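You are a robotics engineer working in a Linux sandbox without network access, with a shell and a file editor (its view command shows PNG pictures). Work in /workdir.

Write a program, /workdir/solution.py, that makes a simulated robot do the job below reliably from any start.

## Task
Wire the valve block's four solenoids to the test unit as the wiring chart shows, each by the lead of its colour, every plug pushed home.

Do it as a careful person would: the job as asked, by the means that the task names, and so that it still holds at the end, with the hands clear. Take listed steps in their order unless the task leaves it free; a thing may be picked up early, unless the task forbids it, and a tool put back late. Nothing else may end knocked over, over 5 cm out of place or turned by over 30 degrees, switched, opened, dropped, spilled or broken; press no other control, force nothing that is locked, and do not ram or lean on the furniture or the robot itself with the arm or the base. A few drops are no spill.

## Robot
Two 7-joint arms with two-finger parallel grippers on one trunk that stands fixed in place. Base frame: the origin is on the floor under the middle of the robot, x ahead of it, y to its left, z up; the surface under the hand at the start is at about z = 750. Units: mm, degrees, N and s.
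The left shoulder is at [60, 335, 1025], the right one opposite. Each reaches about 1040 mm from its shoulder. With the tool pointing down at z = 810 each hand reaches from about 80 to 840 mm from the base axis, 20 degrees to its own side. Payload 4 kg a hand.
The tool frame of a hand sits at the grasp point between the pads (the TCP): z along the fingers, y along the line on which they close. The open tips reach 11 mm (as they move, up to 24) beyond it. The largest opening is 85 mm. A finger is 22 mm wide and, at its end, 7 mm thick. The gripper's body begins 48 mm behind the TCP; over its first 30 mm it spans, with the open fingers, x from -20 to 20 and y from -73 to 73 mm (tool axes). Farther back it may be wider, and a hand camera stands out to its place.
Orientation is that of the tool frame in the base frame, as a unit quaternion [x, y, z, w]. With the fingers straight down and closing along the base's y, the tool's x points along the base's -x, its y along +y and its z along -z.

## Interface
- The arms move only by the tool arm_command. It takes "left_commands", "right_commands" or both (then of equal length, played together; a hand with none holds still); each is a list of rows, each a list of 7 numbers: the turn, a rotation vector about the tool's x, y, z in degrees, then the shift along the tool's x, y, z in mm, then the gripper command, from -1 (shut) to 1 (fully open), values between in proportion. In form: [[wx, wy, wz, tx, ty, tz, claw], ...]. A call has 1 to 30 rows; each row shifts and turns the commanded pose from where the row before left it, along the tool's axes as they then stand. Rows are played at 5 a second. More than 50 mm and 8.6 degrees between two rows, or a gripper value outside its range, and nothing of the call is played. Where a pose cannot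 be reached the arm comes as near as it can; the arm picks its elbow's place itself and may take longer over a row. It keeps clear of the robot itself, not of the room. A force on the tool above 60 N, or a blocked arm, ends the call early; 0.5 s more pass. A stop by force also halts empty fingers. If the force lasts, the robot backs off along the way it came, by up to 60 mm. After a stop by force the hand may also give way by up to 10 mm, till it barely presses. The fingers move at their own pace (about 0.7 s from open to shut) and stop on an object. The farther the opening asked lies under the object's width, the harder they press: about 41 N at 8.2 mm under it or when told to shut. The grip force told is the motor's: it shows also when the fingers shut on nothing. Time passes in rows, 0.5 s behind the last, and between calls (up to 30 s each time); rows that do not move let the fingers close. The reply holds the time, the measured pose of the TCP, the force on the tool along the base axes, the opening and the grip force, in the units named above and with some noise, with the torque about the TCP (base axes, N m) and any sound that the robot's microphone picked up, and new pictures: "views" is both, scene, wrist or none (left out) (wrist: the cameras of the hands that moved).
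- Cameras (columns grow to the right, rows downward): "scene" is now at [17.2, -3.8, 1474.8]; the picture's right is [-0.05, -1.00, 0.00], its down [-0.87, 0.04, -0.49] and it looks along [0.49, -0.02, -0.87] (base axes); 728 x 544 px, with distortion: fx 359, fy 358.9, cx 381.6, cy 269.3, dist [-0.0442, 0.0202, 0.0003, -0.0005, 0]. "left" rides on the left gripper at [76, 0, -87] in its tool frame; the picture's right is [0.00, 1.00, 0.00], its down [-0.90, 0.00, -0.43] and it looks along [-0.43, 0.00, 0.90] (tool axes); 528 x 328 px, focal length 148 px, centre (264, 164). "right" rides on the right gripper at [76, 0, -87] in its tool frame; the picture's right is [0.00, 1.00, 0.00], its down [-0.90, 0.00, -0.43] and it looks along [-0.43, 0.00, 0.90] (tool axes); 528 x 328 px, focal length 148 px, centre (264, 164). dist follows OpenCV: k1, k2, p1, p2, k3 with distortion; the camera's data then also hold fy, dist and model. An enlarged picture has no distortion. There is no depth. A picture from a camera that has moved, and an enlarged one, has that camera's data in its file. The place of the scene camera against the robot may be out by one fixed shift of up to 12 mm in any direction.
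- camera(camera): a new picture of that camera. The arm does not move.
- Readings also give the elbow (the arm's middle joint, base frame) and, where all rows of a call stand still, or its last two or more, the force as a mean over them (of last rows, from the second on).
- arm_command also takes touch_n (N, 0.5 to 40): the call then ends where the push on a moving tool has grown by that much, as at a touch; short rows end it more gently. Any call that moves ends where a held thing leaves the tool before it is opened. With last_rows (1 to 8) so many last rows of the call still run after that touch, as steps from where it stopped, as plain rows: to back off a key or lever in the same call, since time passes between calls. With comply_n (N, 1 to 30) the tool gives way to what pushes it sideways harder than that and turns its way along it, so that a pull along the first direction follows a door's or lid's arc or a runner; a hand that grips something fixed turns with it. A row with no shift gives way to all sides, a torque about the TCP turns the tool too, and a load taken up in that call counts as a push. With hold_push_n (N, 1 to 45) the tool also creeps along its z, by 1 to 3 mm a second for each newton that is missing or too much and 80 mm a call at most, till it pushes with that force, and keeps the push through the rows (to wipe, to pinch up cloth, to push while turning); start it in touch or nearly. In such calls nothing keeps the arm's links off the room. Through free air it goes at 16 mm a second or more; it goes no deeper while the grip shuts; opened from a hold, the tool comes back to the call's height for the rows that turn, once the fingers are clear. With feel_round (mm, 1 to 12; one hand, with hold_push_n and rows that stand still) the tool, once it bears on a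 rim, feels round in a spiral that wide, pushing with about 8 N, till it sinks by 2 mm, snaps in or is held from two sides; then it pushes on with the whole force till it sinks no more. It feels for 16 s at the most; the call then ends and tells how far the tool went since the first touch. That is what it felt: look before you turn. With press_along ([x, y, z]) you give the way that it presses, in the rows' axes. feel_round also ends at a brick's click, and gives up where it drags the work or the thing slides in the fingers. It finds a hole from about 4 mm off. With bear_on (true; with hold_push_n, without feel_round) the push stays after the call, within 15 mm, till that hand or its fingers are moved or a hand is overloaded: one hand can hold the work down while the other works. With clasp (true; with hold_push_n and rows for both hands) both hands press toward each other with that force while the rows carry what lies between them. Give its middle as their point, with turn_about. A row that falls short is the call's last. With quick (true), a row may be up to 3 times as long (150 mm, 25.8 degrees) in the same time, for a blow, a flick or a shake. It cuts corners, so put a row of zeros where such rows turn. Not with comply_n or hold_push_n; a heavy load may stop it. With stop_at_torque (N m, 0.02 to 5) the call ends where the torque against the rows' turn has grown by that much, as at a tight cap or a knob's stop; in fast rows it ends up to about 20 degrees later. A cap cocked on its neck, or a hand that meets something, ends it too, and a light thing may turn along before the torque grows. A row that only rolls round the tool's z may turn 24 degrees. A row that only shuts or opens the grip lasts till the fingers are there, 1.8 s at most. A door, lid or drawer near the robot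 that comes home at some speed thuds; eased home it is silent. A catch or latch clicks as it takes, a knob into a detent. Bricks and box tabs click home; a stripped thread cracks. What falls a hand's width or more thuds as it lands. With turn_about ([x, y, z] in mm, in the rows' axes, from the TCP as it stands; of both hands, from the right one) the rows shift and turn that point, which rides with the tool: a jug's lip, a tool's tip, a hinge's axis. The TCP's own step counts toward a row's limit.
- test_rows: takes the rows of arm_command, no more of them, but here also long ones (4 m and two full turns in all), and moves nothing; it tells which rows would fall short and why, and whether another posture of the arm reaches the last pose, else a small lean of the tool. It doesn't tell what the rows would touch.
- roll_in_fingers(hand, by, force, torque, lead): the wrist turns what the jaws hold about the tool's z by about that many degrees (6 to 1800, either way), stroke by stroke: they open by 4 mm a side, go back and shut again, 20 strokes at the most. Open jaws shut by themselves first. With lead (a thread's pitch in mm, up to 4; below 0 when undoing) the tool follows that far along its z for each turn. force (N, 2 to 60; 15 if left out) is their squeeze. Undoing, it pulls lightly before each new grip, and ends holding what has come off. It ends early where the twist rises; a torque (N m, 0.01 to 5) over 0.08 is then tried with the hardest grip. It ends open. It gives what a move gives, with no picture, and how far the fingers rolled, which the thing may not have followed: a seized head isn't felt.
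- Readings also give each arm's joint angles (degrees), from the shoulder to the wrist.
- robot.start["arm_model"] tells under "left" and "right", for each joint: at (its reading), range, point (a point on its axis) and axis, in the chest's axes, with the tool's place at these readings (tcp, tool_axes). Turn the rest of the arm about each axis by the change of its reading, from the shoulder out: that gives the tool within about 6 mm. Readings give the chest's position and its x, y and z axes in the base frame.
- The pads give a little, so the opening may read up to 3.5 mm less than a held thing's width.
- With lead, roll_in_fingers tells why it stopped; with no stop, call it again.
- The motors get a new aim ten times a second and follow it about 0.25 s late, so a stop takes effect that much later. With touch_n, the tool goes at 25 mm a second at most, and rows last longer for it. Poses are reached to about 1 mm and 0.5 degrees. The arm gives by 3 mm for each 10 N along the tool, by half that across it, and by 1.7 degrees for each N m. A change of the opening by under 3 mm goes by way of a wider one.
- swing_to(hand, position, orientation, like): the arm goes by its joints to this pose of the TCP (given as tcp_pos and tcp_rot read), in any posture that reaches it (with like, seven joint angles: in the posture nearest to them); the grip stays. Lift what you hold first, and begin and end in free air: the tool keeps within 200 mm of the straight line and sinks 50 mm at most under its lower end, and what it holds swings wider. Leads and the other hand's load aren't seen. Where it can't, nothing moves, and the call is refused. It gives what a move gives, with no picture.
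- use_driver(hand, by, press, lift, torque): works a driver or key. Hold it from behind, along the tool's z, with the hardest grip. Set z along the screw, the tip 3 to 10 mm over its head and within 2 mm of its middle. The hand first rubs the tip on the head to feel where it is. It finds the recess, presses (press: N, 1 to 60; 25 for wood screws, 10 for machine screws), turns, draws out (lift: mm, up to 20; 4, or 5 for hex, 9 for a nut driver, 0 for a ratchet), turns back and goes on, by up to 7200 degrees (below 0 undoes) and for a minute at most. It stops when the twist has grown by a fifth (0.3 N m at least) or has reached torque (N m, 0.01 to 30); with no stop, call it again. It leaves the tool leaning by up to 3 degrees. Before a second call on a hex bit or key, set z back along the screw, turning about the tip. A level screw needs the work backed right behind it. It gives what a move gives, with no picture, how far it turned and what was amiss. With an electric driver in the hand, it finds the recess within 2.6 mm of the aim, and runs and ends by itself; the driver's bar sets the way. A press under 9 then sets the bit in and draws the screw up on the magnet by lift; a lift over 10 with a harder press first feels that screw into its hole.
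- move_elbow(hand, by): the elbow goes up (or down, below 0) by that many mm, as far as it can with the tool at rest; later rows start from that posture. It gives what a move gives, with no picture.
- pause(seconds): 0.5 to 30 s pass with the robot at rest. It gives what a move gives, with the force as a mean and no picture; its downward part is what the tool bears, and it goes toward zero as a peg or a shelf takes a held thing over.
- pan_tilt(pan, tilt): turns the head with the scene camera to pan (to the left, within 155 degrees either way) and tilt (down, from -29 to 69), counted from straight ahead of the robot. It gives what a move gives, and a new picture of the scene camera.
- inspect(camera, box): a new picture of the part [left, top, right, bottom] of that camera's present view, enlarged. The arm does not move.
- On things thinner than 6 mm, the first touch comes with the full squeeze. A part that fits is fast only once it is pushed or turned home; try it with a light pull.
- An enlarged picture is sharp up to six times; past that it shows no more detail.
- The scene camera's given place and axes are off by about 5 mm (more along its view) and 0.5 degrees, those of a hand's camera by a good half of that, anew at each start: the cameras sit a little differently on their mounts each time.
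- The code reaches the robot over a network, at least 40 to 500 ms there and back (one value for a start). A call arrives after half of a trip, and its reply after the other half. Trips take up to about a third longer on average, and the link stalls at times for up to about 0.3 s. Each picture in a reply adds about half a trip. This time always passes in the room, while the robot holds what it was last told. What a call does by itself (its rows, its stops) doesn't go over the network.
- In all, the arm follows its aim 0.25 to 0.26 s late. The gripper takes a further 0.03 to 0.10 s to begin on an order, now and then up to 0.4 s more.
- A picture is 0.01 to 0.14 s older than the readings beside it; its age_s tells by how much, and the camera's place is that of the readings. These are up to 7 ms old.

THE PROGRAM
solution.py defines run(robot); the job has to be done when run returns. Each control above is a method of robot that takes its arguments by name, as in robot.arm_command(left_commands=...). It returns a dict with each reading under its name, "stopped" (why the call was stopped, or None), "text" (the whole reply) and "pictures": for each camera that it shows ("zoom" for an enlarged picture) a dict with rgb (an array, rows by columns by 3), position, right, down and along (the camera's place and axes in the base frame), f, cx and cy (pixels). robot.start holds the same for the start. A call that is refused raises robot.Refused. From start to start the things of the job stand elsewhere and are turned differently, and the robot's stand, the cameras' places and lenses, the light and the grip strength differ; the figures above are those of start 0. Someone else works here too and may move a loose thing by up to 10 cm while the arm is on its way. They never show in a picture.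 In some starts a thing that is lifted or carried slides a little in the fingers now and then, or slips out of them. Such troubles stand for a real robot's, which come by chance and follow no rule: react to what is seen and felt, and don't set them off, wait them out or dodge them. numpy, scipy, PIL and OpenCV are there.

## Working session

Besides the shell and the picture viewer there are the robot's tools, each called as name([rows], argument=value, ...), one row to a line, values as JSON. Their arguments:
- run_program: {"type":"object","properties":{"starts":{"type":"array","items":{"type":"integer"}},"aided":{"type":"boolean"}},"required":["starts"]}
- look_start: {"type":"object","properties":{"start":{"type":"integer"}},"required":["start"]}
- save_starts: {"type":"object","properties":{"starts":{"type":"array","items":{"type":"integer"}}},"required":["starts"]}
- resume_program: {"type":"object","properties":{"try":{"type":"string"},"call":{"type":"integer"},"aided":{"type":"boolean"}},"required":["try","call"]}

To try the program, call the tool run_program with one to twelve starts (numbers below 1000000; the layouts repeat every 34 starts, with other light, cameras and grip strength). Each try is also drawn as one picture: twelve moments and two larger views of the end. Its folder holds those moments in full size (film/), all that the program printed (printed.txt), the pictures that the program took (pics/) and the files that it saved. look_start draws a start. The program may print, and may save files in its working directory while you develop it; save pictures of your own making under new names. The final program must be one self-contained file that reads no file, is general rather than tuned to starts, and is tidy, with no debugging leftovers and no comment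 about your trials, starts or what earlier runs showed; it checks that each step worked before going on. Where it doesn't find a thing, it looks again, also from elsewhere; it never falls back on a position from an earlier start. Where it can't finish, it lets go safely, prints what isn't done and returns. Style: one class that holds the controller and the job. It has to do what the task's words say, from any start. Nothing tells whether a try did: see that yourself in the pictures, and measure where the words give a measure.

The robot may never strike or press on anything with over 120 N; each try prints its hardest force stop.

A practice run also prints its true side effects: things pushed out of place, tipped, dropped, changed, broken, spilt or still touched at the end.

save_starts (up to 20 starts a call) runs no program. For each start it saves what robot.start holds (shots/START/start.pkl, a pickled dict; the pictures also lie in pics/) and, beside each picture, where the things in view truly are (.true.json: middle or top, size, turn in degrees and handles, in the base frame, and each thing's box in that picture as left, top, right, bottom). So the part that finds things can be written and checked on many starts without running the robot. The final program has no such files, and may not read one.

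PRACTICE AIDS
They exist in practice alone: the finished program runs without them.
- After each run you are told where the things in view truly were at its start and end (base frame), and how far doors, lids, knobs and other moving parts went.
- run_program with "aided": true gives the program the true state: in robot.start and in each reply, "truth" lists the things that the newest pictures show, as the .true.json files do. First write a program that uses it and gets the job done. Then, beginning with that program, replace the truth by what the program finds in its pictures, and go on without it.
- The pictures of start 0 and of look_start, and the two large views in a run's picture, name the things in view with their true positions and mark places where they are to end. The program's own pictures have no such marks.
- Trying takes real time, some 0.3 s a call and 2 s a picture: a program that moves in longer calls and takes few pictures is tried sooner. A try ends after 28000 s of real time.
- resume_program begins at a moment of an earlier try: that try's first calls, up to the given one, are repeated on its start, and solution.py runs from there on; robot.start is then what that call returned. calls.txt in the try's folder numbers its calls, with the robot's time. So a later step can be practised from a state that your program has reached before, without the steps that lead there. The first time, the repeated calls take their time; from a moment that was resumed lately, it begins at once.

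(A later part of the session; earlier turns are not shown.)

```bash
cd /workdir && sed -n 330,700p main.py
```

```text
        count, pieces, stats, middles = cv2.connectedComponentsWithStats((cv2.blur(body, size) > 0.85).astype(np.uint8))
        plugs = []
        for k in range(1, count):
            tinted = [name for name, tint in tints.items() if tint[pieces == k].mean() > 0.08] or ['white']
            if colour in tinted and stats[k, 4] < 8 * size[0] ** 2:
                x, y, _ = self.unproject(pic, middles[k], self.table + PLUG[2])
                plug, score = max((self.fit_outline(pic, mask, self.lying, (x, y, 0), (5, 5, 77), 1.0)
                                   for mask in (masks[colour], body)), key=lambda fit: fit[1])
                if score > 0.3:
                    plugs.append(plug)
        return plugs

    def plan_view(self, pics):
        """The scene pictures' colour masks as one picture seen from straight above, a pixel a mm."""
        eye, middle = pics[0]['position'], (self.units[0][0] + self.units[1][0]) / 2
        plan = dict(position=eye, right=np.array([0, -1.0, 0]), down=np.array([-1.0, 0, 0]), along=-UP,
                    f=eye[2] - self.table - 2, cx=middle[1] + 560 - eye[1], cy=middle[0] + 140 - eye[0])
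        points = self.unproject(plan, np.moveaxis(np.mgrid[:560, :1120][::-1], 0, -1), self.table + 2)
        layers = [self.colour_masks(pic) for pic in pics]
        masks = {name: np.max([self.sample(pic, masks[name], points) for pic, masks in zip(pics, layers)], 0)
                 for name in layers[0]}
        mat = cv2.erode((masks['mat'] > 0.5).astype(np.uint8), np.ones((15, 15)))
        bench = cv2.fillConvexPoly(np.zeros_like(mat), cv2.convexHull(cv2.findNonZero(mat)), 1)
        covered, above_plugs = np.zeros_like(mat), np.zeros_like(mat)
        for origin, axes, low, high in self.boxes():
            corners = self.around(origin + axes @ (low + high) / 2, (high - low) / 2 + 3, axes)
            cv2.fillConvexPoly(covered, cv2.convexHull(self.project(plan, corners).astype(np.int32)), 1)
            if corners[:, 2].max() > self.table + 30:
                corners[:, 2] = np.maximum(corners[:, 2], self.table + 22)
            cv2.fillConvexPoly(above_plugs, cv2.convexHull(self.project(plan, corners).astype(np.int32)), 1)
        bench = cv2.dilate(bench, np.ones((17, 17))) > covered
        shown = bench | (covered > above_plugs) & (masks['lit'] > 0.5)
        return dict(plan, bench=bench, covered=covered > 0, masks={name: mask * shown for name, mask in masks.items()})

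    @staticmethod
    def grid_graph(cost):
        """Each pixel joined to its eight neighbours, at the pixels' mean cost."""
        index = np.arange(cost.size).reshape(cost.shape)
        pairs = [(index[:, :-1], index[:, 1:], 1), (index[:-1], index[1:], 1),
                 (index[:-1, :-1], index[1:, 1:], 1.414), (index[:-1, 1:], index[1:, :-1], 1.414)]
        start, end = (np.concatenate([pair[k].ravel() for pair in pairs]) for k in (0, 1))
        length = np.concatenate([np.full(pair[0].size, pair[2]) for pair in pairs])
        return csr_matrix((length * (cost.flat[start] + cost.flat[end]) / 2, (start, end)), (cost.size,) * 2)

    def trace(self, plan, colour):
        """A lead's course from its left end to its right, and the plug seen at each end (or None)."""
        masks, own = plan['masks'], plan['masks'][colour]
        hiding = (np.max([masks[other] for other in COLOURS], 0) > 0.3) | plan['covered']
        soft = cv2.GaussianBlur(own, (0, 0), 1.0)
        cost = (1 + np.where(hiding, 9, 20) * np.clip(1 - soft / 0.8, 0, 1))[::2, ::2]
        graph = self.grid_graph(cost)

        def node(point):
            u, v = np.clip(np.round(self.project(plan, point) / 2), 0, np.array(cost.shape[::-1]) - 1)
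            return int(v * cost.shape[1] + u)

        def course(back, end):
            nodes = [end]
            while back[nodes[-1]] >= 0:
                nodes.append(back[nodes[-1]])
            return np.array(nodes[::-1])

        def far_end(start):
            _, pieces = cv2.connectedComponents(cv2.dilate((own > 0.5).astype(np.uint8), np.ones((19, 19)))[::2, ::2])
            costs, back = dijkstra(graph, False, start, True)
            seen = (own[::2, ::2] > 0.5).ravel()
            near = np.unique(pieces.flat[seen & (costs < 300)])
            return course(back, np.argmax(costs * (seen & np.isin(pieces.ravel(), near))))

        fixed = [(node(self.home(*end)[0]), None) for end in sorted(self.seated) if end[0] == colour]
        loose = [(node([*plug[:2], self.table + PLUG[2]]), plug) for plug in self.plugs_in(plan, masks, colour)]
        options = []
        for (start, first), (end, last) in (itertools.product(fixed, fixed[1:] or loose) if fixed
                                            else itertools.combinations(loose, 2)):
            nodes = course(dijkstra(graph, False, start, True)[1], end)
            gaps, length = 2 * np.sum(cost.flat[nodes] > 15), 2.2 * len(nodes)
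            if gaps < 70 and length > 60:
                options.append((gaps + 0.1 * abs(length - LEAD_LENGTH), nodes, [first, last]))
        if options:
            _, nodes, plugs = min(options, key=lambda option: option[0])
        else:
            starts = fixed or loose
            if not starts and own.max() > 0.5:
                starts = [(far_end(np.argmax(cv2.blur(own, (101, 101))[::2, ::2] * own[::2, ::2]))[-1], None)]
            found = [(far_end(start), [plug, None]) for start, plug in starts]
            nodes, plugs = max(found, key=lambda option: len(option[0]), default=((), None))
            if len(nodes) < 50:
                return None
        pixels = np.stack(np.unravel_index(nodes, cost.shape)[::-1], -1) * 2.0
        return self.lead_from(plan, colour, self.unproject(plan, pixels, self.table + 2)[:, :2], plugs)

    def faces_away(self, pic, mask, plug):
        """Between -1 and 1: how much more of its cable shows behind the plug than in front of it."""
        (middle,), (axes,) = self.lying(plug[None])
        along, across = np.meshgrid(np.arange(25.0, 34), np.arange(-5.0, 6))
        front, behind = (self.sample(pic, mask, middle + np.stack([side * along, across, 0 * along], -1) @ axes.T)
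                         for side in (1, -1))
        return behind.max(0).mean() - front.max(0).mean()

    def lead_from(self, plan, colour, line, plugs):
        """The lead with its course evened out to 5 mm steps and its end k meant for unit k."""
        smooth = cv2.blur(line, (1, 5), borderType=cv2.BORDER_REPLICATE)
        along = np.r_[0, np.cumsum(np.linalg.norm(np.diff(smooth, axis=0), axis=1))]
        line = np.stack([np.interp(np.linspace(0, along[-1], int(along[-1] / 5) + 1), along, v) for v in smooth.T], -1)
        for plug, inward in zip(plugs, (line[7], line[-8])):
            if plug is not None:
                toward_cable = np.sign((inward - plug[:2]) @ self.turn('z', plug[2])[:2, 0])
                reverse = self.faces_away(plan, plan['masks'][colour], plug) < 0.4 * toward_cable
                plug[2] = (plug[2] + 180 * reverse + 180) % 360 - 180
        if (colour, 0) not in self.seated and ((colour, 1) in self.seated or line[0, 1] < line[-1, 1]):
            line, plugs = line[::-1], plugs[::-1]
        unseen = [unit for unit in self.loose_ends(colour) if plugs[unit] is None]
        for unit in unseen:
            line = line[::2 * unit - 1]
            links = np.arange(1, (LEAD_LENGTH + 20 - along[-1]) / 5 / len(unseen))
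            line = np.r_[line, line[-1] + np.outer(links, line[-1] - line[-5]) / 4][::2 * unit - 1]
        return SimpleNamespace(colour=colour, line=line, plugs=plugs)

    # --------------------------------------------------------------------- moving

    def pose(self, hand):
        return (np.array(self.state[f'{hand}_tcp_pos'], float),
                Rotation.from_quat(self.state[f'{hand}_tcp_rot']).as_matrix())

    def opening(self, hand):
        return self.state[f'{hand}_opening']

    def note(self, reply):
        """Keeps a reply's readings; tells whether the call ran to its end."""
        self.state = reply
        self.heard += str(reply.get('heard') or '')
        return not reply['stopped']

    def play(self, rows, **options):
        commands = {f'{hand}_commands': [[*map(float, row), self.claw[hand]] for row in rows[hand]] for hand in rows}
        return self.note(self.robot.arm_command(**commands, **options))

    def move(self, targets, step=40.0, **options):
        """Takes the hands in straight lines to their (place, axes); False if something stopped them."""
        ways = {}
        for hand, (place, axes) in targets.items():
            start, now = self.pose(hand)
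            ways[hand] = now.T @ (place - start), Rotation.from_matrix(now.T @ axes).as_rotvec(degrees=True)
        count = max(max(np.linalg.norm(shift) / step, np.linalg.norm(turn) / 8) for shift, turn in ways.values())
        count = min(int(count) + 1, 29)
        rows = {hand: [np.r_[turn, Rotation.from_rotvec(-turn * k / count, degrees=True).apply(shift)] / count
                       for k in range(count)] + [np.zeros(6)] for hand, (shift, turn) in ways.items()}
        return self.play(rows, **options)

    def go(self, hand, place, axes, within=3.0, **options):
        """Moves one hand and corrects what is left; False if it cannot get there. One light touch may pass."""
        touched = False
        for _ in range(4):
            if not self.move({hand: (place, axes)}, **options):
                if touched or 'as was asked' not in self.state['stopped']:
                    return False
                touched = True
            reached, now = self.pose(hand)
            miss = max(np.linalg.norm(reached - place), np.degrees(Rotation.from_matrix(now.T @ axes).magnitude()))
            if miss < within:
                return True
        return miss < within + 2

    def shift(self, hand, by, **options):
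        place, axes = self.pose(hand)
        return self.move({hand: (place + by, axes)}, **options)

    def grip(self, hand, width):
        self.claw[hand] = width / 42.6 - 1
        self.play({hand: np.zeros((1, 6))})

    def park(self, hand):
        """Lifts the hand clear and takes it out of the scene camera's way."""
        place, axes = self.pose(hand)
        if place[2] < self.table + 150:
            self.shift(hand, -axes[:, 2] * (self.table + 150 - place[2]))
        if not self.go(hand, np.array(PARK[hand][0]), self.hand_axes(PARK[hand][1]), within=15):
            self.unwind(hand)

    def unwind(self, hand):
        """Parks the hand with its arm in a posture that leaves the wrist room to turn."""
        place, yaw = PARK[hand]
        orientation = Rotation.from_matrix(self.hand_axes(yaw)).as_quat().tolist()
        self.note(self.robot.swing_to(hand=hand, position=list(place), orientation=orientation, like=POSTURE))

    def turn_head(self, pan, tilt):
        self.head = pan, tilt
        self.views['scene'] = self.robot.pan_tilt(pan=pan, tilt=tilt)['pictures']['scene']

    # -------------------------------------------------------- getting to know the bench

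    def find_units(self):
        """Finds both rows of sockets from the head, then measures them closely with the hands."""
        for pan, tilt in HEAD_VIEWS:
            self.turn_head(pan, tilt)
            pics = [self.look('scene', self.around([580, y, self.table + 40], [190, 260, 0])) for y in (230, -230)]
            rows = self.find_rows(pics, (380, -500), (780, 500), 1.0, 2)
            if len(rows) == 2:
                break
        else:
            raise self.Stuck('the sockets were not found')
        front = self.around(np.zeros(3), [0, 12, 12]) + UP * 25
        rows.sort(key=lambda row: -sum(self.sample(pic, pic['rgb'][..., 2] > 1.3 * pic['rgb'][..., 0],
                                                   self.row_sockets(row)[:, None] + front).sum() for pic in pics))
        order = sorted((0, 1), key=lambda unit: -rows[unit][1])
        measured = self.measure_rows({hand: rows[unit] for hand, unit in zip(HANDS, order)})
        measured = [measured[HANDS[order.index(unit)]] for unit in (0, 1)]
        self.units = [(row[:3], self.turn('z', row[3])) for row in measured]
        self.table = np.mean([row[2] for row in measured]) - SOCKET_HEIGHT
        seen = [(pic, row, self.rim_pixels(pic, rough)) for pic in pics for rough, row in zip(rows, measured)]
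        self.mount['scene'] = least_squares(lambda change: np.concatenate(
            [self.rim_misses(pic, change, row, rims).ravel() / 0.5 for pic, row, rims in seen if rims]
            + [change[:3] / 8, change[3:] / 0.4]), np.zeros(6), loss='soft_l1').x

    def measure_rows(self, rows):
        """Each hand looks at its row from several sides, which also shows how its camera sits."""
        sightings = {hand: [] for hand in rows}
        for count, (yaw, lean, distance) in enumerate(HAND_VIEWS):
            if count >= 5 and all(len(seen) >= 4 for seen in sightings.values()):
                break
            views = {hand: self.hand_axes(row[3] + yaw * (1 if hand == 'left' else -1), lean)
                     for hand, row in rows.items()}
            self.move({hand: (rows[hand][:3] - axes @ (EYE + GAZE * distance), axes) for hand, axes in views.items()})
            for hand, row in rows.items():
                pic = self.look(hand, self.around(row[:3], [15, 110, 20], self.turn('z', row[3])))
                for near in self.find_rows([pic], row[:2] - [40, 115], row[:2] + [40, 115], 0.5, 1):
                    rims = self.rim_pixels(pic, near)
                    if len(rims) >= 3:
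                        sightings[hand].append((pic, rims))
                        rows[hand] = near
        for hand, seen in sightings.items():
            if len(seen) < 2:
                raise self.Stuck('the sockets could not be measured')
            rows[hand], self.mount[hand] = self.fit_row(rows[hand], seen)
        for hand in rows:
            self.park(hand)
        return rows

    def read_chart(self):
        behind = (self.units[0][0] + self.units[1][0]) / 2 + [240, 0, 90]
        for (pan, tilt), side in itertools.product(HEAD_VIEWS, (0, 150, -150)):
            if (pan, tilt) != HEAD_VIEWS[0]:
                self.turn_head(pan, tilt - 10)
            self.chart = self.chart_in(self.look('scene', self.around(behind + [0, side, 0], [0, 330, 110])))
            if self.chart:
                return
        raise self.Stuck('the wiring chart could not be read')

    def how_far_out(self, pics, colour, unit):
        """How far a plug stands out of its socket, or None if it does not show there."""
        home, frame = self.home(colour, unit)
        pic = min(pics, key=lambda pic: np.linalg.norm(self.project(pic, home) - np.array(pic['rgb'].shape[1::-1]) / 2))
        masks = self.colour_masks(pic)

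        def poses(tries):
            return home + tries @ frame.T[:2], np.tile(frame, (len(tries), 1, 1))

        (along, _), score = max((self.fit_outline(pic, mask, poses, (-3, 0), (6, 2), 0.8)
                                 for mask in (masks[colour], masks[colour] | masks['white'])), key=lambda fit: fit[1])
        return -along if score > 0.2 else None

    def survey(self):
        """The plan of the bench with the leads that show on it. Plugs that have come out are struck off."""
        middle = (self.units[0][0] + self.units[1][0]) / 2 * [1, 1, 0] + [-130, 0, self.table]
        for pan, tilt in HEAD_VIEWS:
            if self.head != (pan, tilt):
                self.turn_head(pan, tilt)
            pics = [self.look('scene', self.around(middle + [0, y, 0], [240, 265, 0])) for y in (245, -245)]
            out = {end: self.how_far_out(pics, *end) for end in self.seated}
            if None in out.values() and (pan, tilt) != HEAD_VIEWS[-1]:
                continue
            self.seated = {end for end in out if out[end] is not None}
            plan = self.plan_view(pics)
            leads = {colour: self.trace(plan, colour) for colour in COLOURS}
            if all(leads[colour] or not self.loose_ends(colour) for colour in COLOURS):
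                break
        return dict(plan, out=out, leads=[lead for lead in leads.values() if lead])

    # ------------------------------------------------------------------- planning

    def loose_ends(self, colour):
        return [unit for unit in (0, 1) if (colour, unit) not in self.seated]

    def hands_for(self, unit):
        """Both hands, the one on that unit's side first."""
        return HANDS if self.units[unit][0][1] > self.units[1 - unit][0][1] else HANDS[::-1]

    @staticmethod
    def in_reach(hand, places, axes, most_yaw=240):
        """Whether the arm can take these poses, its wrist neither too near the shoulder nor wound up."""
        side = 1 if hand == 'left' else -1
        wrists = places - axes[..., 2] * WRIST - SHOULDER * [1, side, 1]
        distance = np.linalg.norm(wrists, axis=-1)
        bearing = side * np.degrees(np.arctan2(wrists[..., 1], wrists[..., 0]))
        yaw = (side * np.degrees(np.arctan2(-axes[..., 0, 1], axes[..., 1, 1])) + 110) % 360 - 110
        return (REACH[0] < distance) & (distance < REACH[1]) & (bearing - 18 < yaw) & (yaw < most_yaw)

    def clearance(self, places, axes, jaws, boxes):
        """How far the hand and its camera keep from the boxes at each pose and on the way down to it."""
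        hand = [(x * (11 if h < 35 else 20), y * np.interp(h, (0, 20, 38, 51, 94), (7, 13, 19, 31, 52)) + y * jaws / 2,
                 TIP - h) for h in (0, 12, 25, 38, 51, 65, 80, 94) for x in (-1, 0, 1) for y in (-1, -0.65, 0.65, 1)]
        hand = np.r_[hand, self.around(EYE, [20, 25, 20]), self.around([0, 0, -100], [35, 35, 10])]
        nearest = np.full(len(places), 50.0)
        for origin, frame, low, high in boxes:
            near = np.linalg.norm((places - origin)[:, :2], axis=1) < 170 + np.abs([low, high]).max()
            local = (places[near, None] + hand @ axes[near].transpose(0, 2, 1) - origin) @ frame
            outside = np.maximum(np.maximum(low - local, 0) * [1, 1, 0], local - high)
            nearest[near] = np.minimum(nearest[near], np.linalg.norm(outside, axis=2).min(1))
        return nearest

    def obstacles(self, plan, lead):
        """Boxes round all that is solid on the bench, other than this lead's loose plugs."""
        boxes = self.boxes() + [self.taken_up(*end) for end in self.seated]
        for other in plan['leads']:
            for plug in other.plugs:
                if other is not lead and plug is not None:
                    middle, axes = self.lying(plug[None])
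                    boxes.append((middle[0], axes[0], -PLUG, PLUG))
                    boxes.append((middle[0], axes[0], np.array([-22.0, -4, -4]), np.array([24.0, 5, 4])))
        things = cv2.morphologyEx((plan['bench'] & (plan['masks']['mat'] < 0.5)).astype(np.uint8),
                                  cv2.MORPH_OPEN, np.ones((11, 11)))
        lines = np.concatenate([other.line for other in plan['leads']])
        for u, v, width, height, _ in cv2.connectedComponentsWithStats(things)[2][1:]:
            middle = self.unproject(plan, (u + width / 2, v + height / 2), self.table)
            if max(width, height) < 130 and np.linalg.norm(lines - middle[:2], axis=1).min() > 20:
                half = np.array([height / 2, width / 2, 35])
                boxes.append((middle, np.eye(3), -half, half))
        return boxes

    def grasp_poses(self, spots, grasp):
        """Hand poses that take hold of what lies at each [x, y, yaw]."""
        lean = np.radians(grasp.lean)
        rise = grasp.gap + TIP * np.cos(lean) + 11 * abs(np.sin(lean)) - PLUG[2]
        frames = self.turn('z', spots[:, 2] + grasp.spin)
        return (self.lying(spots)[0] + frames @ [-grasp.back - rise * np.tan(lean), 0, rise],
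                frames @ self.hand_axes(0, grasp.lean))

    def room_for(self, hand, grasp, spots, boxes, most_yaw=240):
        """The hand's clearance when it takes hold at each spot, or -50 where it cannot reach."""
        places, axes = self.grasp_poses(spots, grasp)
        return np.where(self.in_reach(hand, places, axes, most_yaw), self.clearance(places, axes, grasp.jaws, boxes), -50)

    def find_grasp(self, plug, unit, boxes, to_socket=None):
        """A (hand, grasp) that takes the plug with room to spare and, if asked, can bring it to a socket."""
        options = []
        for (k, hand), (n, grasp) in itertools.product(enumerate(self.hands_for(unit)),
                                                       enumerate(BY_SIDES + ([] if to_socket else BY_ENDS))):
            room = self.room_for(hand, grasp, plug[None], boxes, 175 if to_socket else 240)[0]
            if to_socket:
                home, frame = self.home(*to_socket)
                axes = frame @ self.hand_axes(0, grasp.lean)
                if not self.in_reach(hand, home - axes[:, 2] * 20 - np.outer((0, 45), frame[:, 0]), axes).all():
                    continue
            if room > (3 if to_socket else 1.5):
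                options.append((min(room, 6) - 2 * k - 0.3 * n, hand, grasp))
        return max(options, key=lambda option: option[0])[1:] if options else None

    def ease(self, plan, lead, unit, spots, boxes):
        """By how much a plug that lay at each spot would be clear of all that hinders taking it up."""
        free = (plan['bench'] | plan['covered']).astype(np.uint8)
        lines = [self.project(plan, np.c_[other.line, np.full(len(other.line), self.table + 2)]).astype(np.int32)
                 for other in plan['leads'] if other is not lead]
        middles = np.c_[spots[:, :2], np.full(len(spots), self.table + 2)]
        inland, off_cables = (self.sample(plan, cv2.distanceTransform(mask, cv2.DIST_L2, 3), middles)
                              for mask in (free, cv2.polylines(np.ones_like(free), lines, False, 0)))
        room = self.room_for(self.hands_for(unit)[0], BY_SIDES[0], spots, boxes, 160)
        margins = np.minimum([room - 3, off_cables - 15, inland - 30], 20)
        return margins.min(0) + 0.1 * margins.mean(0)

    def cables_near(self, plan, lead, spot, half):
        """Colours of the other leads that run through the rectangle round `spot` ([x, y, yaw])."""
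```

```bash
cd /workdir && sed -n 700,1100p main.py; cat dbg.py
```

```text
        """Colours of the other leads that run through the rectangle round `spot` ([x, y, yaw])."""
        return [other.colour for other in plan['leads'] if other is not lead
                and (abs((other.line - spot[:2]) @ self.turn('z', spot[2])[:2, :2]) < half).all(1).any()]

    def lies_under(self, pic, mask, plug):
        """Whether a cable of that mask shows on top of the plug."""
        (middle,), (axes,) = self.lying(plug[None])
        along, across = np.meshgrid(np.arange(-12.0, 13), np.arange(-7.0, 8))
        top = middle + np.stack([along, across, np.full_like(along, PLUG[2] + 1)], -1) @ axes.T
        return self.sample(pic, mask, top).mean() > 0.06

    def hidden_by(self, plan, lead, other):
        """On how many of its steps a lead shows the other's colour instead of its own."""
        points = np.c_[lead.line[5:-5], np.full(len(lead.line) - 10, self.table + 2)]
        points = np.concatenate([points[:-1] + share * np.diff(points, axis=0) for share in (0, 0.2, 0.4, 0.6, 0.8)])
        own, over = (self.sample(plan, plan['masks'][one.colour], points) for one in (lead, other))
        return np.sum((own < 0.2) & (over > 0.6))

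    @staticmethod
    def end_of(lead, unit):
        """[x, y, yaw] of a lead's plug; guessed from the cable if the plug does not show."""
        end, inner = lead.line[[0, 6] if unit == 0 else [-1, -7]]
        guess = np.r_[end, np.degrees(np.arctan2(*(end - inner)[::-1]))]
        return guess if lead.plugs[unit] is None else lead.plugs[unit]

    def blocked_by(self, spot, boxes):
        return self.clearance(*self.grasp_poses(spot[None], BY_SIDES[0]), BY_SIDES[0].jaws, boxes)[0] < 5

    def harm(self, plan, lead, unit):
        """How much seating this plug now would block, cover, sweep or push the plugs that still lie about."""
        second = len(self.loose_ends(lead.colour)) == 1
        inward = self.units[unit][1][:2, 0]
        feet = np.array([self.home(lead.colour, u)[0][:2] - 60 * inward for u in ((0, 1) if second else (unit,))])
        bulge = np.sqrt(max((LEAD_LENGTH - 120) ** 2 - np.sum((feet[0] - feet[-1]) ** 2), 0)) / 2.3
        course = lead.line[::1 - 2 * unit][:None if second else 70]
        swept = cv2.convexHull(np.r_[course, feet, feet - second * bulge * inward].astype(np.float32))
        cost = 0.0
        for other in plan['leads']:
            for end in self.loose_ends(other.colour):
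                spot = self.end_of(other, end)
                if other is not lead or end != unit:
                    cost += 5 * self.blocked_by(spot, [self.taken_up(lead.colour, unit)])
                if other is not lead:
                    cost += 0.8 * (cv2.pointPolygonTest(swept, tuple(spot[:2]), True) > -15)
            if other is not lead and len(self.loose_ends(other.colour)) == 2:
                cost += 0.4 * (self.hidden_by(plan, lead, other) > self.hidden_by(plan, other, lead) + 1)
        if second:
            return cost - 0.3
        other_end = self.end_of(lead, 1 - unit)[:2]
        slack = np.linalg.norm(lead.plugs[unit][:2] - other_end) - np.linalg.norm(feet[0] - other_end) - 60
        return cost + max(slack, 0) / 100 - lead.plugs[unit][0] / 2000

    def steps_for(self, plan, lead, unit):
        """(cost, action, its further arguments) for each way to get on with a loose plug.

        A plug that the units or the wiring hem in is freed first, before more cables lie over it.
        """
        plug, end, boxes = lead.plugs[unit], (lead.colour, unit), self.obstacles(plan, lead)
        direct = anyhow = None
        hemmed_in = plug is None
        if plug is not None:
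            over = [colour for colour in self.cables_near(plan, lead, plug, 24)
                    if self.lies_under(plan, plan['masks'][colour], plug)]
            hemmed_in = (any(not self.loose_ends(colour) for colour in over)
                         or not self.find_grasp(plug, unit, self.boxes() + [self.taken_up(*e) for e in self.seated], end))
            if not over:
                direct = self.find_grasp(plug, unit, boxes, end)
                anyhow = direct or self.find_grasp(plug, unit, boxes)
        steps = []
        if direct:
            steps.append((self.harm(plan, lead, unit), self.plug_in, direct))
        if anyhow and (not direct or self.tries[self.plug_in, end] or self.blocked_by(plug, self.wired())):
            steps.append((-2.0 if hemmed_in else 2.0 if direct else 1.0, self.lay_aside, anyhow))
        if not anyhow or self.tries[self.lay_aside, end]:
            steps.append((-0.6 if hemmed_in else 3.0, self.draw_out, ()))
        return [(cost + 1.2 * self.tries[action, end], action, more) for cost, action, more in steps
                if self.tries[action, end] < 5]

    def spot_for(self, plan, lead, unit, hand, grasp):
        """[x, y, yaw] nearby where the hand can lay the plug so that it is easy to take up again."""
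        plug, boxes = lead.plugs[unit], self.obstacles(plan, lead)
        course = lead.line[::1 - 2 * unit]
        places = plug[:2] + np.mgrid[-160:161:10, -160:161:10].reshape(2, -1).T
        way = places - course[min(40, len(course) - 1)]
        spots = np.c_[places, np.degrees(np.arctan2(way[:, 1], way[:, 0]))]
        stretch = np.linalg.norm(places - course[-1], axis=1) - np.linalg.norm(course[0] - course[-1])
        score = (self.ease(plan, lead, unit, spots, boxes) - 0.1 * np.linalg.norm(places - plug[:2], axis=1)
                 - 0.1 * np.maximum(stretch, 0) - 0.1 * np.maximum(170 - np.linalg.norm(way, axis=1), 0)
                 + 5 * np.minimum(self.room_for(hand, grasp, spots, boxes) - 8, 0)
                 + np.minimum(self.room_for(hand, BY_SIDES[0], spots, self.wired()) - 12, 0))
        if len(self.loose_ends(lead.colour)) == 1:
            score -= np.maximum(np.linalg.norm(places - course[-1], axis=1) - 0.85 * LEAD_LENGTH, 0)
        return spots[score.argmax()]

    @staticmethod
    def drag(chains, held, step):
        """Moves the held link of each chain by its step; the other links follow where they are pulled."""
        chains[np.arange(len(chains)), held] += step
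        links = range(chains.shape[1])
        for link, leader in [*zip(links[1:], links), *zip(links[-2::-1], links[::-1])]:
            offset = chains[:, link] - chains[:, leader]
            excess = np.maximum(1 - 5.05 / np.maximum(np.hypot(*offset.T), 1e-6), 0)
            chains[:, link] -= offset * (excess * ((link - held) * (link - leader) > 0))[:, None]

    def plan_pull(self, plan, lead, unit):
        """(hand, grasp, [x, y, yaw], shift): where to pinch the cable and how to pull so that the plug comes free."""
        line, boxes, pinches = lead.line, self.obstacles(plan, lead), []
        for link in range(9, len(line) - 9, 4):
            spot = np.r_[line[link], np.degrees(np.arctan2(*(line[link + 2] - line[link - 2])[::-1]))]
            pinches += [(hand, grasp, link, spot) for hand in HANDS[::1 if spot[1] > 0 else -1] for grasp in BY_CABLE
                        if self.room_for(hand, grasp, spot[None], boxes)[0] > 6][:1]
        angles = np.radians(np.arange(0, 360, 15))
        steps, best = 5 * np.c_[np.cos(angles), np.sin(angles)], (-np.inf,)
        held = np.repeat([link for _, _, link, _ in pinches], len(steps)).astype(int)
        chains, results = np.tile(line, (len(held), 1, 1)), []
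        for count in range(1, 57):
            self.drag(chains, held, np.tile(steps, (len(pinches), 1)))
            if count % 4 == 0:
                results.append(chains[:, [[0, 6], [-1, -7]]].reshape(-1, len(steps), 2, 2, 2))
        shifts = 4 * np.arange(1, len(results) + 1)[:, None, None] * steps
        for (hand, grasp, _, spot), ends in zip(pinches, np.swapaxes(results, 0, 1)):
            spots = np.c_[spot[:2] + shifts.reshape(-1, 2), np.full(shifts.size // 2, spot[2])]
            middles = np.c_[spots[:, :2], np.full(len(spots), self.table)]
            possible = (self.room_for(hand, grasp, spots, boxes) > 4) & (self.sample(plan, plan['bench'], middles) > 0.5)
            possible = np.logical_and.accumulate(possible.reshape(shifts.shape[:2])).ravel()
            score = -0.02 * np.linalg.norm(shifts, axis=2).ravel() - sum(
                12 * bool(self.cables_near(plan, lead, spot, half)) for half in ((15, 18), (13, 10), (11, 5)))
            for end, (places, inner) in enumerate(ends.reshape(-1, 2, 2, 2).transpose(1, 2, 0, 3)):
                moved = np.linalg.norm(places - line[-end], axis=1)
                possible &= moved > 35 if end == unit else (moved < 1) | (end in self.loose_ends(lead.colour))
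                if end in self.loose_ends(lead.colour) and possible.any():
                    plugs = np.c_[places, np.degrees(np.arctan2(*(places - inner).T[::-1]))][possible]
                    ease, moved = self.ease(plan, lead, end, plugs, boxes), moved[possible]
                    score[possible] += (np.where(ease > 3, 35 + ease - 0.06 * moved, ease + 0.05 * moved)
                                        * (1 if end == unit else 0.3))
            k = np.argmax(np.where(possible, score, -np.inf))
            if possible[k] and score[k] > best[0]:
                best = score[k], hand, grasp, spot, np.r_[shifts.reshape(-1, 2)[k], 0]
        return best[1:] or None

    # -------------------------------------------------------------------- the job

    def look_down(self, hand, spot, grasp):
        """Opens the hand for a grasp and looks at the spot from straight above."""
        self.claw[hand] = grasp.jaws / 42.6 - 1
        axes = self.hand_axes(spot[2] + grasp.spin)
        self.go(hand, np.r_[spot[:2], self.table + 245] - axes @ EYE, axes, within=10)
        return self.look(hand, self.around(np.r_[spot[:2], self.table], [50, 50, 0], axes))

    def descend(self, hand, place, axes):
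        """Lowers the open hand onto a pose; False if it cannot get within a few mm of it."""
        if not (self.go(hand, place + UP * 110, axes) and self.go(hand, place + UP * 22, axes, within=1, touch_n=5)):
            return False
        self.go(hand, place, axes, within=0.7, touch_n=4)
        return self.pose(hand)[0][2] < place[2] + 4

    def draw_out(self, plan, lead, unit):
        """Pinches the cable and pulls the plug away from what keeps the hand off it."""
        pull = self.plan_pull(plan, lead, unit)
        if pull is None:
            return
        hand, grasp, spot, way = pull
        pic = self.look_down(hand, spot, grasp)
        (place,), (axes,) = self.grasp_poses(spot[None], grasp)
        offsets = np.arange(-10, 10.1, 0.5)
        strip = (place - UP * (TIP - 1) + np.outer(offsets, axes[:, 1]))[:, None] + np.outer((-8, 0, 8), axes[:, 0])
        shows = self.sample(pic, self.colour_masks(pic)[lead.colour], strip).mean(1)
        if shows.sum() > 3 and self.descend(hand, place + UP * 5 + axes[:, 1] * np.average(offsets, weights=shows), axes):
            self.shift(hand, -UP * 10, step=2, touch_n=3)
            self.shift(hand, UP * 0.8)
            self.grip(hand, 0)
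            self.shift(hand, UP * LIFT, touch_n=5)
            self.shift(hand, way, touch_n=5)
            self.shift(hand, -UP * (LIFT - 8), touch_n=4)
            self.grip(hand, grasp.jaws)
        self.park(hand)

    def pick(self, plan, lead, unit, hand, grasp):
        """Takes hold of a lying plug; gives its middle and axes in the tool frame, or None."""
        plug = lead.plugs[unit]
        pic = self.look_down(hand, plug, grasp)
        masks = self.colour_masks(pic)
        near = [seen for seen in self.plugs_in(pic, masks, lead.colour) if np.linalg.norm(seen[:2] - plug[:2]) < 12]
        if not near or abs((near[0][2] - plug[2] + 90) % 180 - 90) > 25:
            return None
        plug = np.r_[near[0][:2], plug[2] + (near[0][2] - plug[2] + 90) % 180 - 90]
        if (self.faces_away(pic, masks[lead.colour], plug) < -0.5
                or any(self.lies_under(pic, masks[colour], plug) for colour in self.cables_near(plan, lead, plug, 30))):
            return None
        if self.cables_near(plan, lead, plug, (18, 28)):
            grasp = grasp._replace(gap=max(grasp.gap, 5.5))
        (place,), (axes,) = self.grasp_poses(plug[None], grasp)
        if not self.descend(hand, place, axes):
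            return None
        self.grip(hand, 0)
        if not (25 < self.opening(hand) < 29.5 if grasp.spin else abs(self.opening(hand) - 2 * PLUG[1]) < 1.2):
            return None
        place, axes = self.pose(hand)
        middle = axes.T @ (np.r_[plug[:2], self.table + PLUG[2]] - place) * [1, 0, 1]
        return middle, self.hand_axes(grasp.spin, np.degrees(np.arcsin(-axes[2, 0]))).T

    def holding(self, hand):
        return self.opening(hand) > 2 * PLUG[2] - 2

    @staticmethod
    def pose_for(hold, middle, axes):
        """The hand's pose that puts the plug it holds at that middle with those axes."""
        tool = axes @ hold[1].T
        return middle - tool @ hold[0], tool

    def lay_down(self, hand, hold, spot, lift):
        """Takes the held plug to a spot at that height and lowers it onto the bench."""
        (middle,), (axes,) = self.lying(spot[None])
        place, tool = self.pose_for(hold, middle, axes)
        self.shift(hand, UP * (place[2] + lift - self.pose(hand)[0][2]), touch_n=5)
        if self.holding(hand):
            self.move({hand: (place + UP * lift, tool)}, touch_n=5)
        if self.holding(hand):
            self.shift(hand, UP * (place[2] + 0.5 - self.pose(hand)[0][2]), touch_n=3)

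    def lay_aside(self, plan, lead, unit, hand, grasp):
        """Moves a plug to where it can be taken up properly and is in no other plug's way."""
        spot = self.spot_for(plan, lead, unit, hand, grasp)
        hold = self.pick(plan, lead, unit, hand, grasp)
        if hold:
            self.lay_down(hand, hold, spot, LIFT)
        self.grip(hand, grasp.jaws)
        self.park(hand)

    def carry(self, hand, hold, home, frame):
        """Takes the held plug over the other leads to a place in front of its socket."""
        place, axes = self.pose(hand)
        back = frame[:, 0] * min((home - place) @ frame[:, 0] - 60, 0)
        return (self.go(hand, place + UP * 55, axes, within=5, touch_n=6)
                and (not back.any() or self.go(hand, place + UP * 55 + back, axes, within=5, touch_n=6))
                and self.go(hand, *self.pose_for(hold, home + frame @ [-40, 0, 25], frame), within=5, touch_n=6))

    def push(self, hand, frame, **options):
        self.play({hand: np.zeros((10, 6))}, hold_push_n=20,
                  press_along=[float(v) for v in self.pose(hand)[1].T @ frame[:, 0]], **options)

    def insert(self, hand, hold, home, frame):
        """Pushes the held plug into its socket; True once it has clicked home."""
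        for attempt in range(3):
            if not (self.go(hand, *self.pose_for(hold, home - frame[:, 0] * 24, frame), touch_n=6)
                    and self.go(hand, *self.pose_for(hold, home - frame[:, 0] * (NOSE + 3.5), frame), within=0.5)):
                return False
            clicks = self.heard.count('snap')
            self.push(hand, frame, feel_round=4 + 2 * attempt)
            place, axes = self.pose(hand)
            if self.heard.count('snap') > clicks and (home - place - axes @ hold[0]) @ frame[:, 0] < 4:
                return True
            self.shift(hand, -frame[:, 0] * 16, step=4)
            if not self.holding(hand):
                return False
        return False

    def plug_in(self, plan, lead, unit, hand, grasp):
        home, frame = self.home(lead.colour, unit)
        hold = self.pick(plan, lead, unit, hand, grasp)
        if hold and self.carry(hand, hold, home, frame) and self.insert(hand, hold, home, frame):
            self.seated.add((lead.colour, unit))
        elif hold and self.holding(hand):
            self.shift(hand, -frame[:, 0] * 15, touch_n=5)
            self.lay_down(hand, hold, self.spot_for(plan, lead, unit, hand, grasp), 55)
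        self.grip(hand, grasp.jaws - 3)
        self.park(hand)

    def press_home(self, colour, unit, out):
        """Takes hold of a plug that stands in its socket and pushes it in again."""
        hand, grasp = self.hands_for(unit)[0], BY_SIDES[0]
        home, frame = self.home(colour, unit)
        axes = frame @ self.hand_axes(0, grasp.lean)
        place = home - frame[:, 0] * (out + 1 + grasp.back) - axes[:, 2] * (TIP - 3)
        self.claw[hand] = grasp.jaws / 42.6 - 1
        if self.go(hand, place + UP * 150, axes) and self.descend(hand, place, axes):
            self.grip(hand, 0)
            self.push(hand, frame)
            self.grip(hand, grasp.jaws - 3)
        self.park(hand)

    def wire(self):
        """Looks at the bench anew before each step, and takes the one that disturbs least."""
        while True:
            plan = self.survey()
            popped, self.heard = 'pop' in self.heard, ''
            doubtful = [end for end in sorted(self.seated) if popped or plan['out'][end] > 2.5]
            for end in doubtful:
                self.tries[end] += 1
                if self.tries[end] > 6:
                    self.seated.remove(end)
                    raise self.Stuck('a plug does not stay home')
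                self.press_home(*end, plan['out'][end])
            if doubtful:
                continue
            steps = [(cost, action, lead, unit, more) for lead in plan['leads'] for unit in self.loose_ends(lead.colour)
                     for cost, action, more in self.steps_for(plan, lead, unit)]
            if not steps:
                return
            _, action, lead, unit, more = min(steps, key=lambda step: step[0])
            self.tries[action, (lead.colour, unit)] += 1
            action(plan, lead, unit, *more)

    def run(self):
        try:
            self.views.update(self.robot.start['pictures'])
            for hand in HANDS:
                self.unwind(hand)
            self.find_units()
            self.read_chart()
            self.wire()
        except (self.Stuck, self.robot.Refused) as trouble:
            print(f'Stopped: {trouble}')
        for colour, unit in itertools.product(COLOURS, (0, 1)):
            if (colour, unit) not in self.seated:
                print(f'Not done: the {colour} lead is not plugged into the {UNITS[unit]}.')


def run(robot):
    Wiring(robot).run()


import pickle, traceback, time as _time


class Debug(Wiring):
    def __init__(self, robot):
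        super().__init__(robot)
        self.f = open('log.txt', 'w'); self.n = 0; self.calls = 0; self.truth = None; self.ctx = ''; self.low = 9999; self.story = []
        outer = self

        class Proxy:
            start = robot.start
            Refused = robot.Refused
            def __getattr__(s, name):
                def call(**kw):
                    r = getattr(robot, name)(**kw)
                    outer.calls += 1
                    if r.get('truth'): outer.truth = r['truth']
                    if name != 'inspect' and name != 'pan_tilt':
                        h = kw.get('hand') or ('left' if 'left_commands' in kw else 'right')
                        outer.low = min(outer.low, r['left_elbow'][2], r['right_elbow'][2])
                        extra = [l for l in r['text'].split('\n') if l and not l.startswith(('left', 'right', 'chest', 'head', 'time', 'stopped'))]
                        opts = ' '.join(f'{k[:5]}{v}' for k, v in kw.items() if k in ('touch_n', 'feel_round', 'hold_push_n'))
                        outer.log(f"   #{outer.calls} t{r['time']:.0f} {name[:5]} {h[0]} {opts} {list(map(float, r[h + '_tcp_pos']))} F{list(map(float, r[h + '_ft_force']))} o{r[h + '_opening']} j{[round(v) for v in r[h + '_joint angles']]} e{r[h + '_elbow'][2]:.0f}", (r['stopped'] or '').split(';')[0].split('): ')[-1], str(extra)[:200] if extra else '')
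                        if 'pop' in str(r.get('heard')): outer.story.append('POP')
                        if 'thud' in str(r.get('heard')): outer.story.append('THUD')
                        if 'left the tool' in str(r['stopped']): outer.story.append('LOST')
                    return r
                return call
        self.robot = Proxy()

    def log(self, *a):
        print(*a, file=self.f, flush=True)

    def look(self, camera, points):
        pic = super().look(camera, points)
        self.n += 1
        name = f'p{self.n:03d}_{camera}{self.ctx}'
        pickle.dump(dict(pic, truth=self.truth, pose={h: self.pose(h) for h in HANDS}, units=self.units, table=self.table, seated=set(self.seated), chart=self.chart), open(name + '.pkl', 'wb'))
        self.log('   pic', name)
        return pic

    def find_units(self):
        super().find_units()
        self.log('UNITS', [(m.round(2).tolist(), round(float(np.degrees(np.arctan2(a[1, 0], a[0, 0]))), 2)) for m, a in self.units], {k: v.round(2).tolist() for k, v in self.mount.items()})

    def survey(self):
        self.ctx = '_survey'
        plan = super().survey()
        self.ctx = ''
        im = np.zeros(plan['covered'].shape + (3,), np.uint8)
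        im[plan['masks']['mat'] > .5] = (30, 60, 30); im[plan['covered']] = (80, 80, 80)
        for c, bgr in zip(COLOURS, ((0, 0, 255), (0, 255, 255), (255, 80, 0), (255, 255, 255))): im[plan['masks'][c] > .5] = bgr
        for L in plan['leads']:
            cv2.polylines(im, [self.project(plan, np.c_[L.line, np.full(len(L.line), self.table + 2)]).astype(np.int32)], False, (255, 0, 255))
            for p in L.plugs:
                if p is not None:
                    m, a = self.lying(p[None]); q = self.project(plan, [m[0], m[0] + a[0][:, 0] * 35]).astype(int)
                    cv2.arrowedLine(im, tuple(map(int, q[0])), tuple(map(int, q[1])), (0, 255, 0), 1)
        cv2.imwrite(f'plan{self.n:03d}.png', im[60:520, 180:940])
        self.log(f'SURVEY #{self.calls} plan{self.n:03d}', ' | '.join(f"{L.colour} L{5 * len(L.line)} " + ' '.join('-' if p is None else str(p.round().astype(int).tolist()) for p in L.plugs) for L in plan['leads']), 'out', [None if v is None else round(v) for v in plan['out'].values()])
        return plan

    def steps_for(self, plan, lead, unit):
        r = super().steps_for(plan, lead, unit)
        self.log('  opt', lead.colour, unit, [(round(float(c), 1), a.__name__[:4]) for c, a, m in r])
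        return r

    def plan_pull(self, plan, lead, unit):
        r = super().plan_pull(plan, lead, unit)
        self.log('PULL', lead.colour, unit, r and (r[0], r[1].spin, r[2].round().tolist(), r[3].round().tolist()))
        return r

    def spot_for(self, *a):
        r = super().spot_for(*a); self.log('SPOT', r.round()); return r

    def draw_out(self, plan, lead, unit):
        self.story.append(f'draw-{lead.colour[0]}{unit}'); super().draw_out(plan, lead, unit)

    def lay_aside(self, plan, lead, unit, hand, grasp):
        self.story.append(f'aside-{lead.colour[0]}{unit}' + 'E' * (grasp.spin != 0)); self.log('ASIDE'); super().lay_aside(plan, lead, unit, hand, grasp)

    def plug_in(self, plan, lead, unit, hand, grasp):
        self.story.append(f'{lead.colour[0]}{unit}' + (f'@{grasp.lean}' if grasp.lean != 14 else '')); super().plug_in(plan, lead, unit, hand, grasp)

    def press_home(self, colour, unit, out):
        self.story.append(f'press-{colour[0]}{unit}'); self.log('PRESS', colour, unit, out); super().press_home(colour, unit, out)

    def inhand(self, hand, hold, tag):
        place, axes = self.pose(hand)
        if not self.truth: return
        self.ctx = '_' + tag
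        self.look(hand, self.around(place + axes @ hold[0], [26, 26, 12], axes))
        self.ctx = ''
        T = [t for t in self.truth if t['name'] == self.colour + ' plug']
        if T:
            t = min(T, key=lambda t: np.linalg.norm(t['centre'] - place))
            self.log('INHAND', tag, hold[0].round(1), f"true-belief(plug axes) {(hold[1].T @ (axes.T @ (t['centre'] - place) - hold[0])).round(1)} tilt {t['tilt']} yaw {t['yaw']} size {t['size']}")

    def pick(self, plan, lead, unit, hand, grasp):
        self.colour = lead.colour
        self.log('PICK', hand, lead.colour, unit, lead.plugs[unit].round(1), tuple(map(float, grasp)))
        self.ctx = '_pick'
        r = super().pick(plan, lead, unit, hand, grasp)
        self.ctx = ''
        if not r: self.log('PICK FAILED'); self.story.append(f'!pick({self.opening(hand):.0f})')
        return r

    def carry(self, hand, hold, home, frame):
        r = super().carry(hand, hold, home, frame)
        if r: self.inhand(hand, hold, 'carried')
        else: self.log('CARRY FAILED'); self.story.append('!carry')
        return r

    def insert(self, hand, hold, home, frame):
        r = super().insert(hand, hold, home, frame)
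        place, axes = self.pose(hand)
        self.log('INSERT', r, 'off', (frame.T @ (place + axes @ hold[0] - home)).round(1))
        if not r: self.story.append('!insert')
        return r


def run(robot):
    d = Debug(robot)
    try:
        d.run()
    except Exception:
        traceback.print_exc(file=d.f); d.f.flush()
        print(traceback.format_exc()[-600:])
    print('seated', len(d.seated), 'elbow', d.low, ' '.join(d.story))
```

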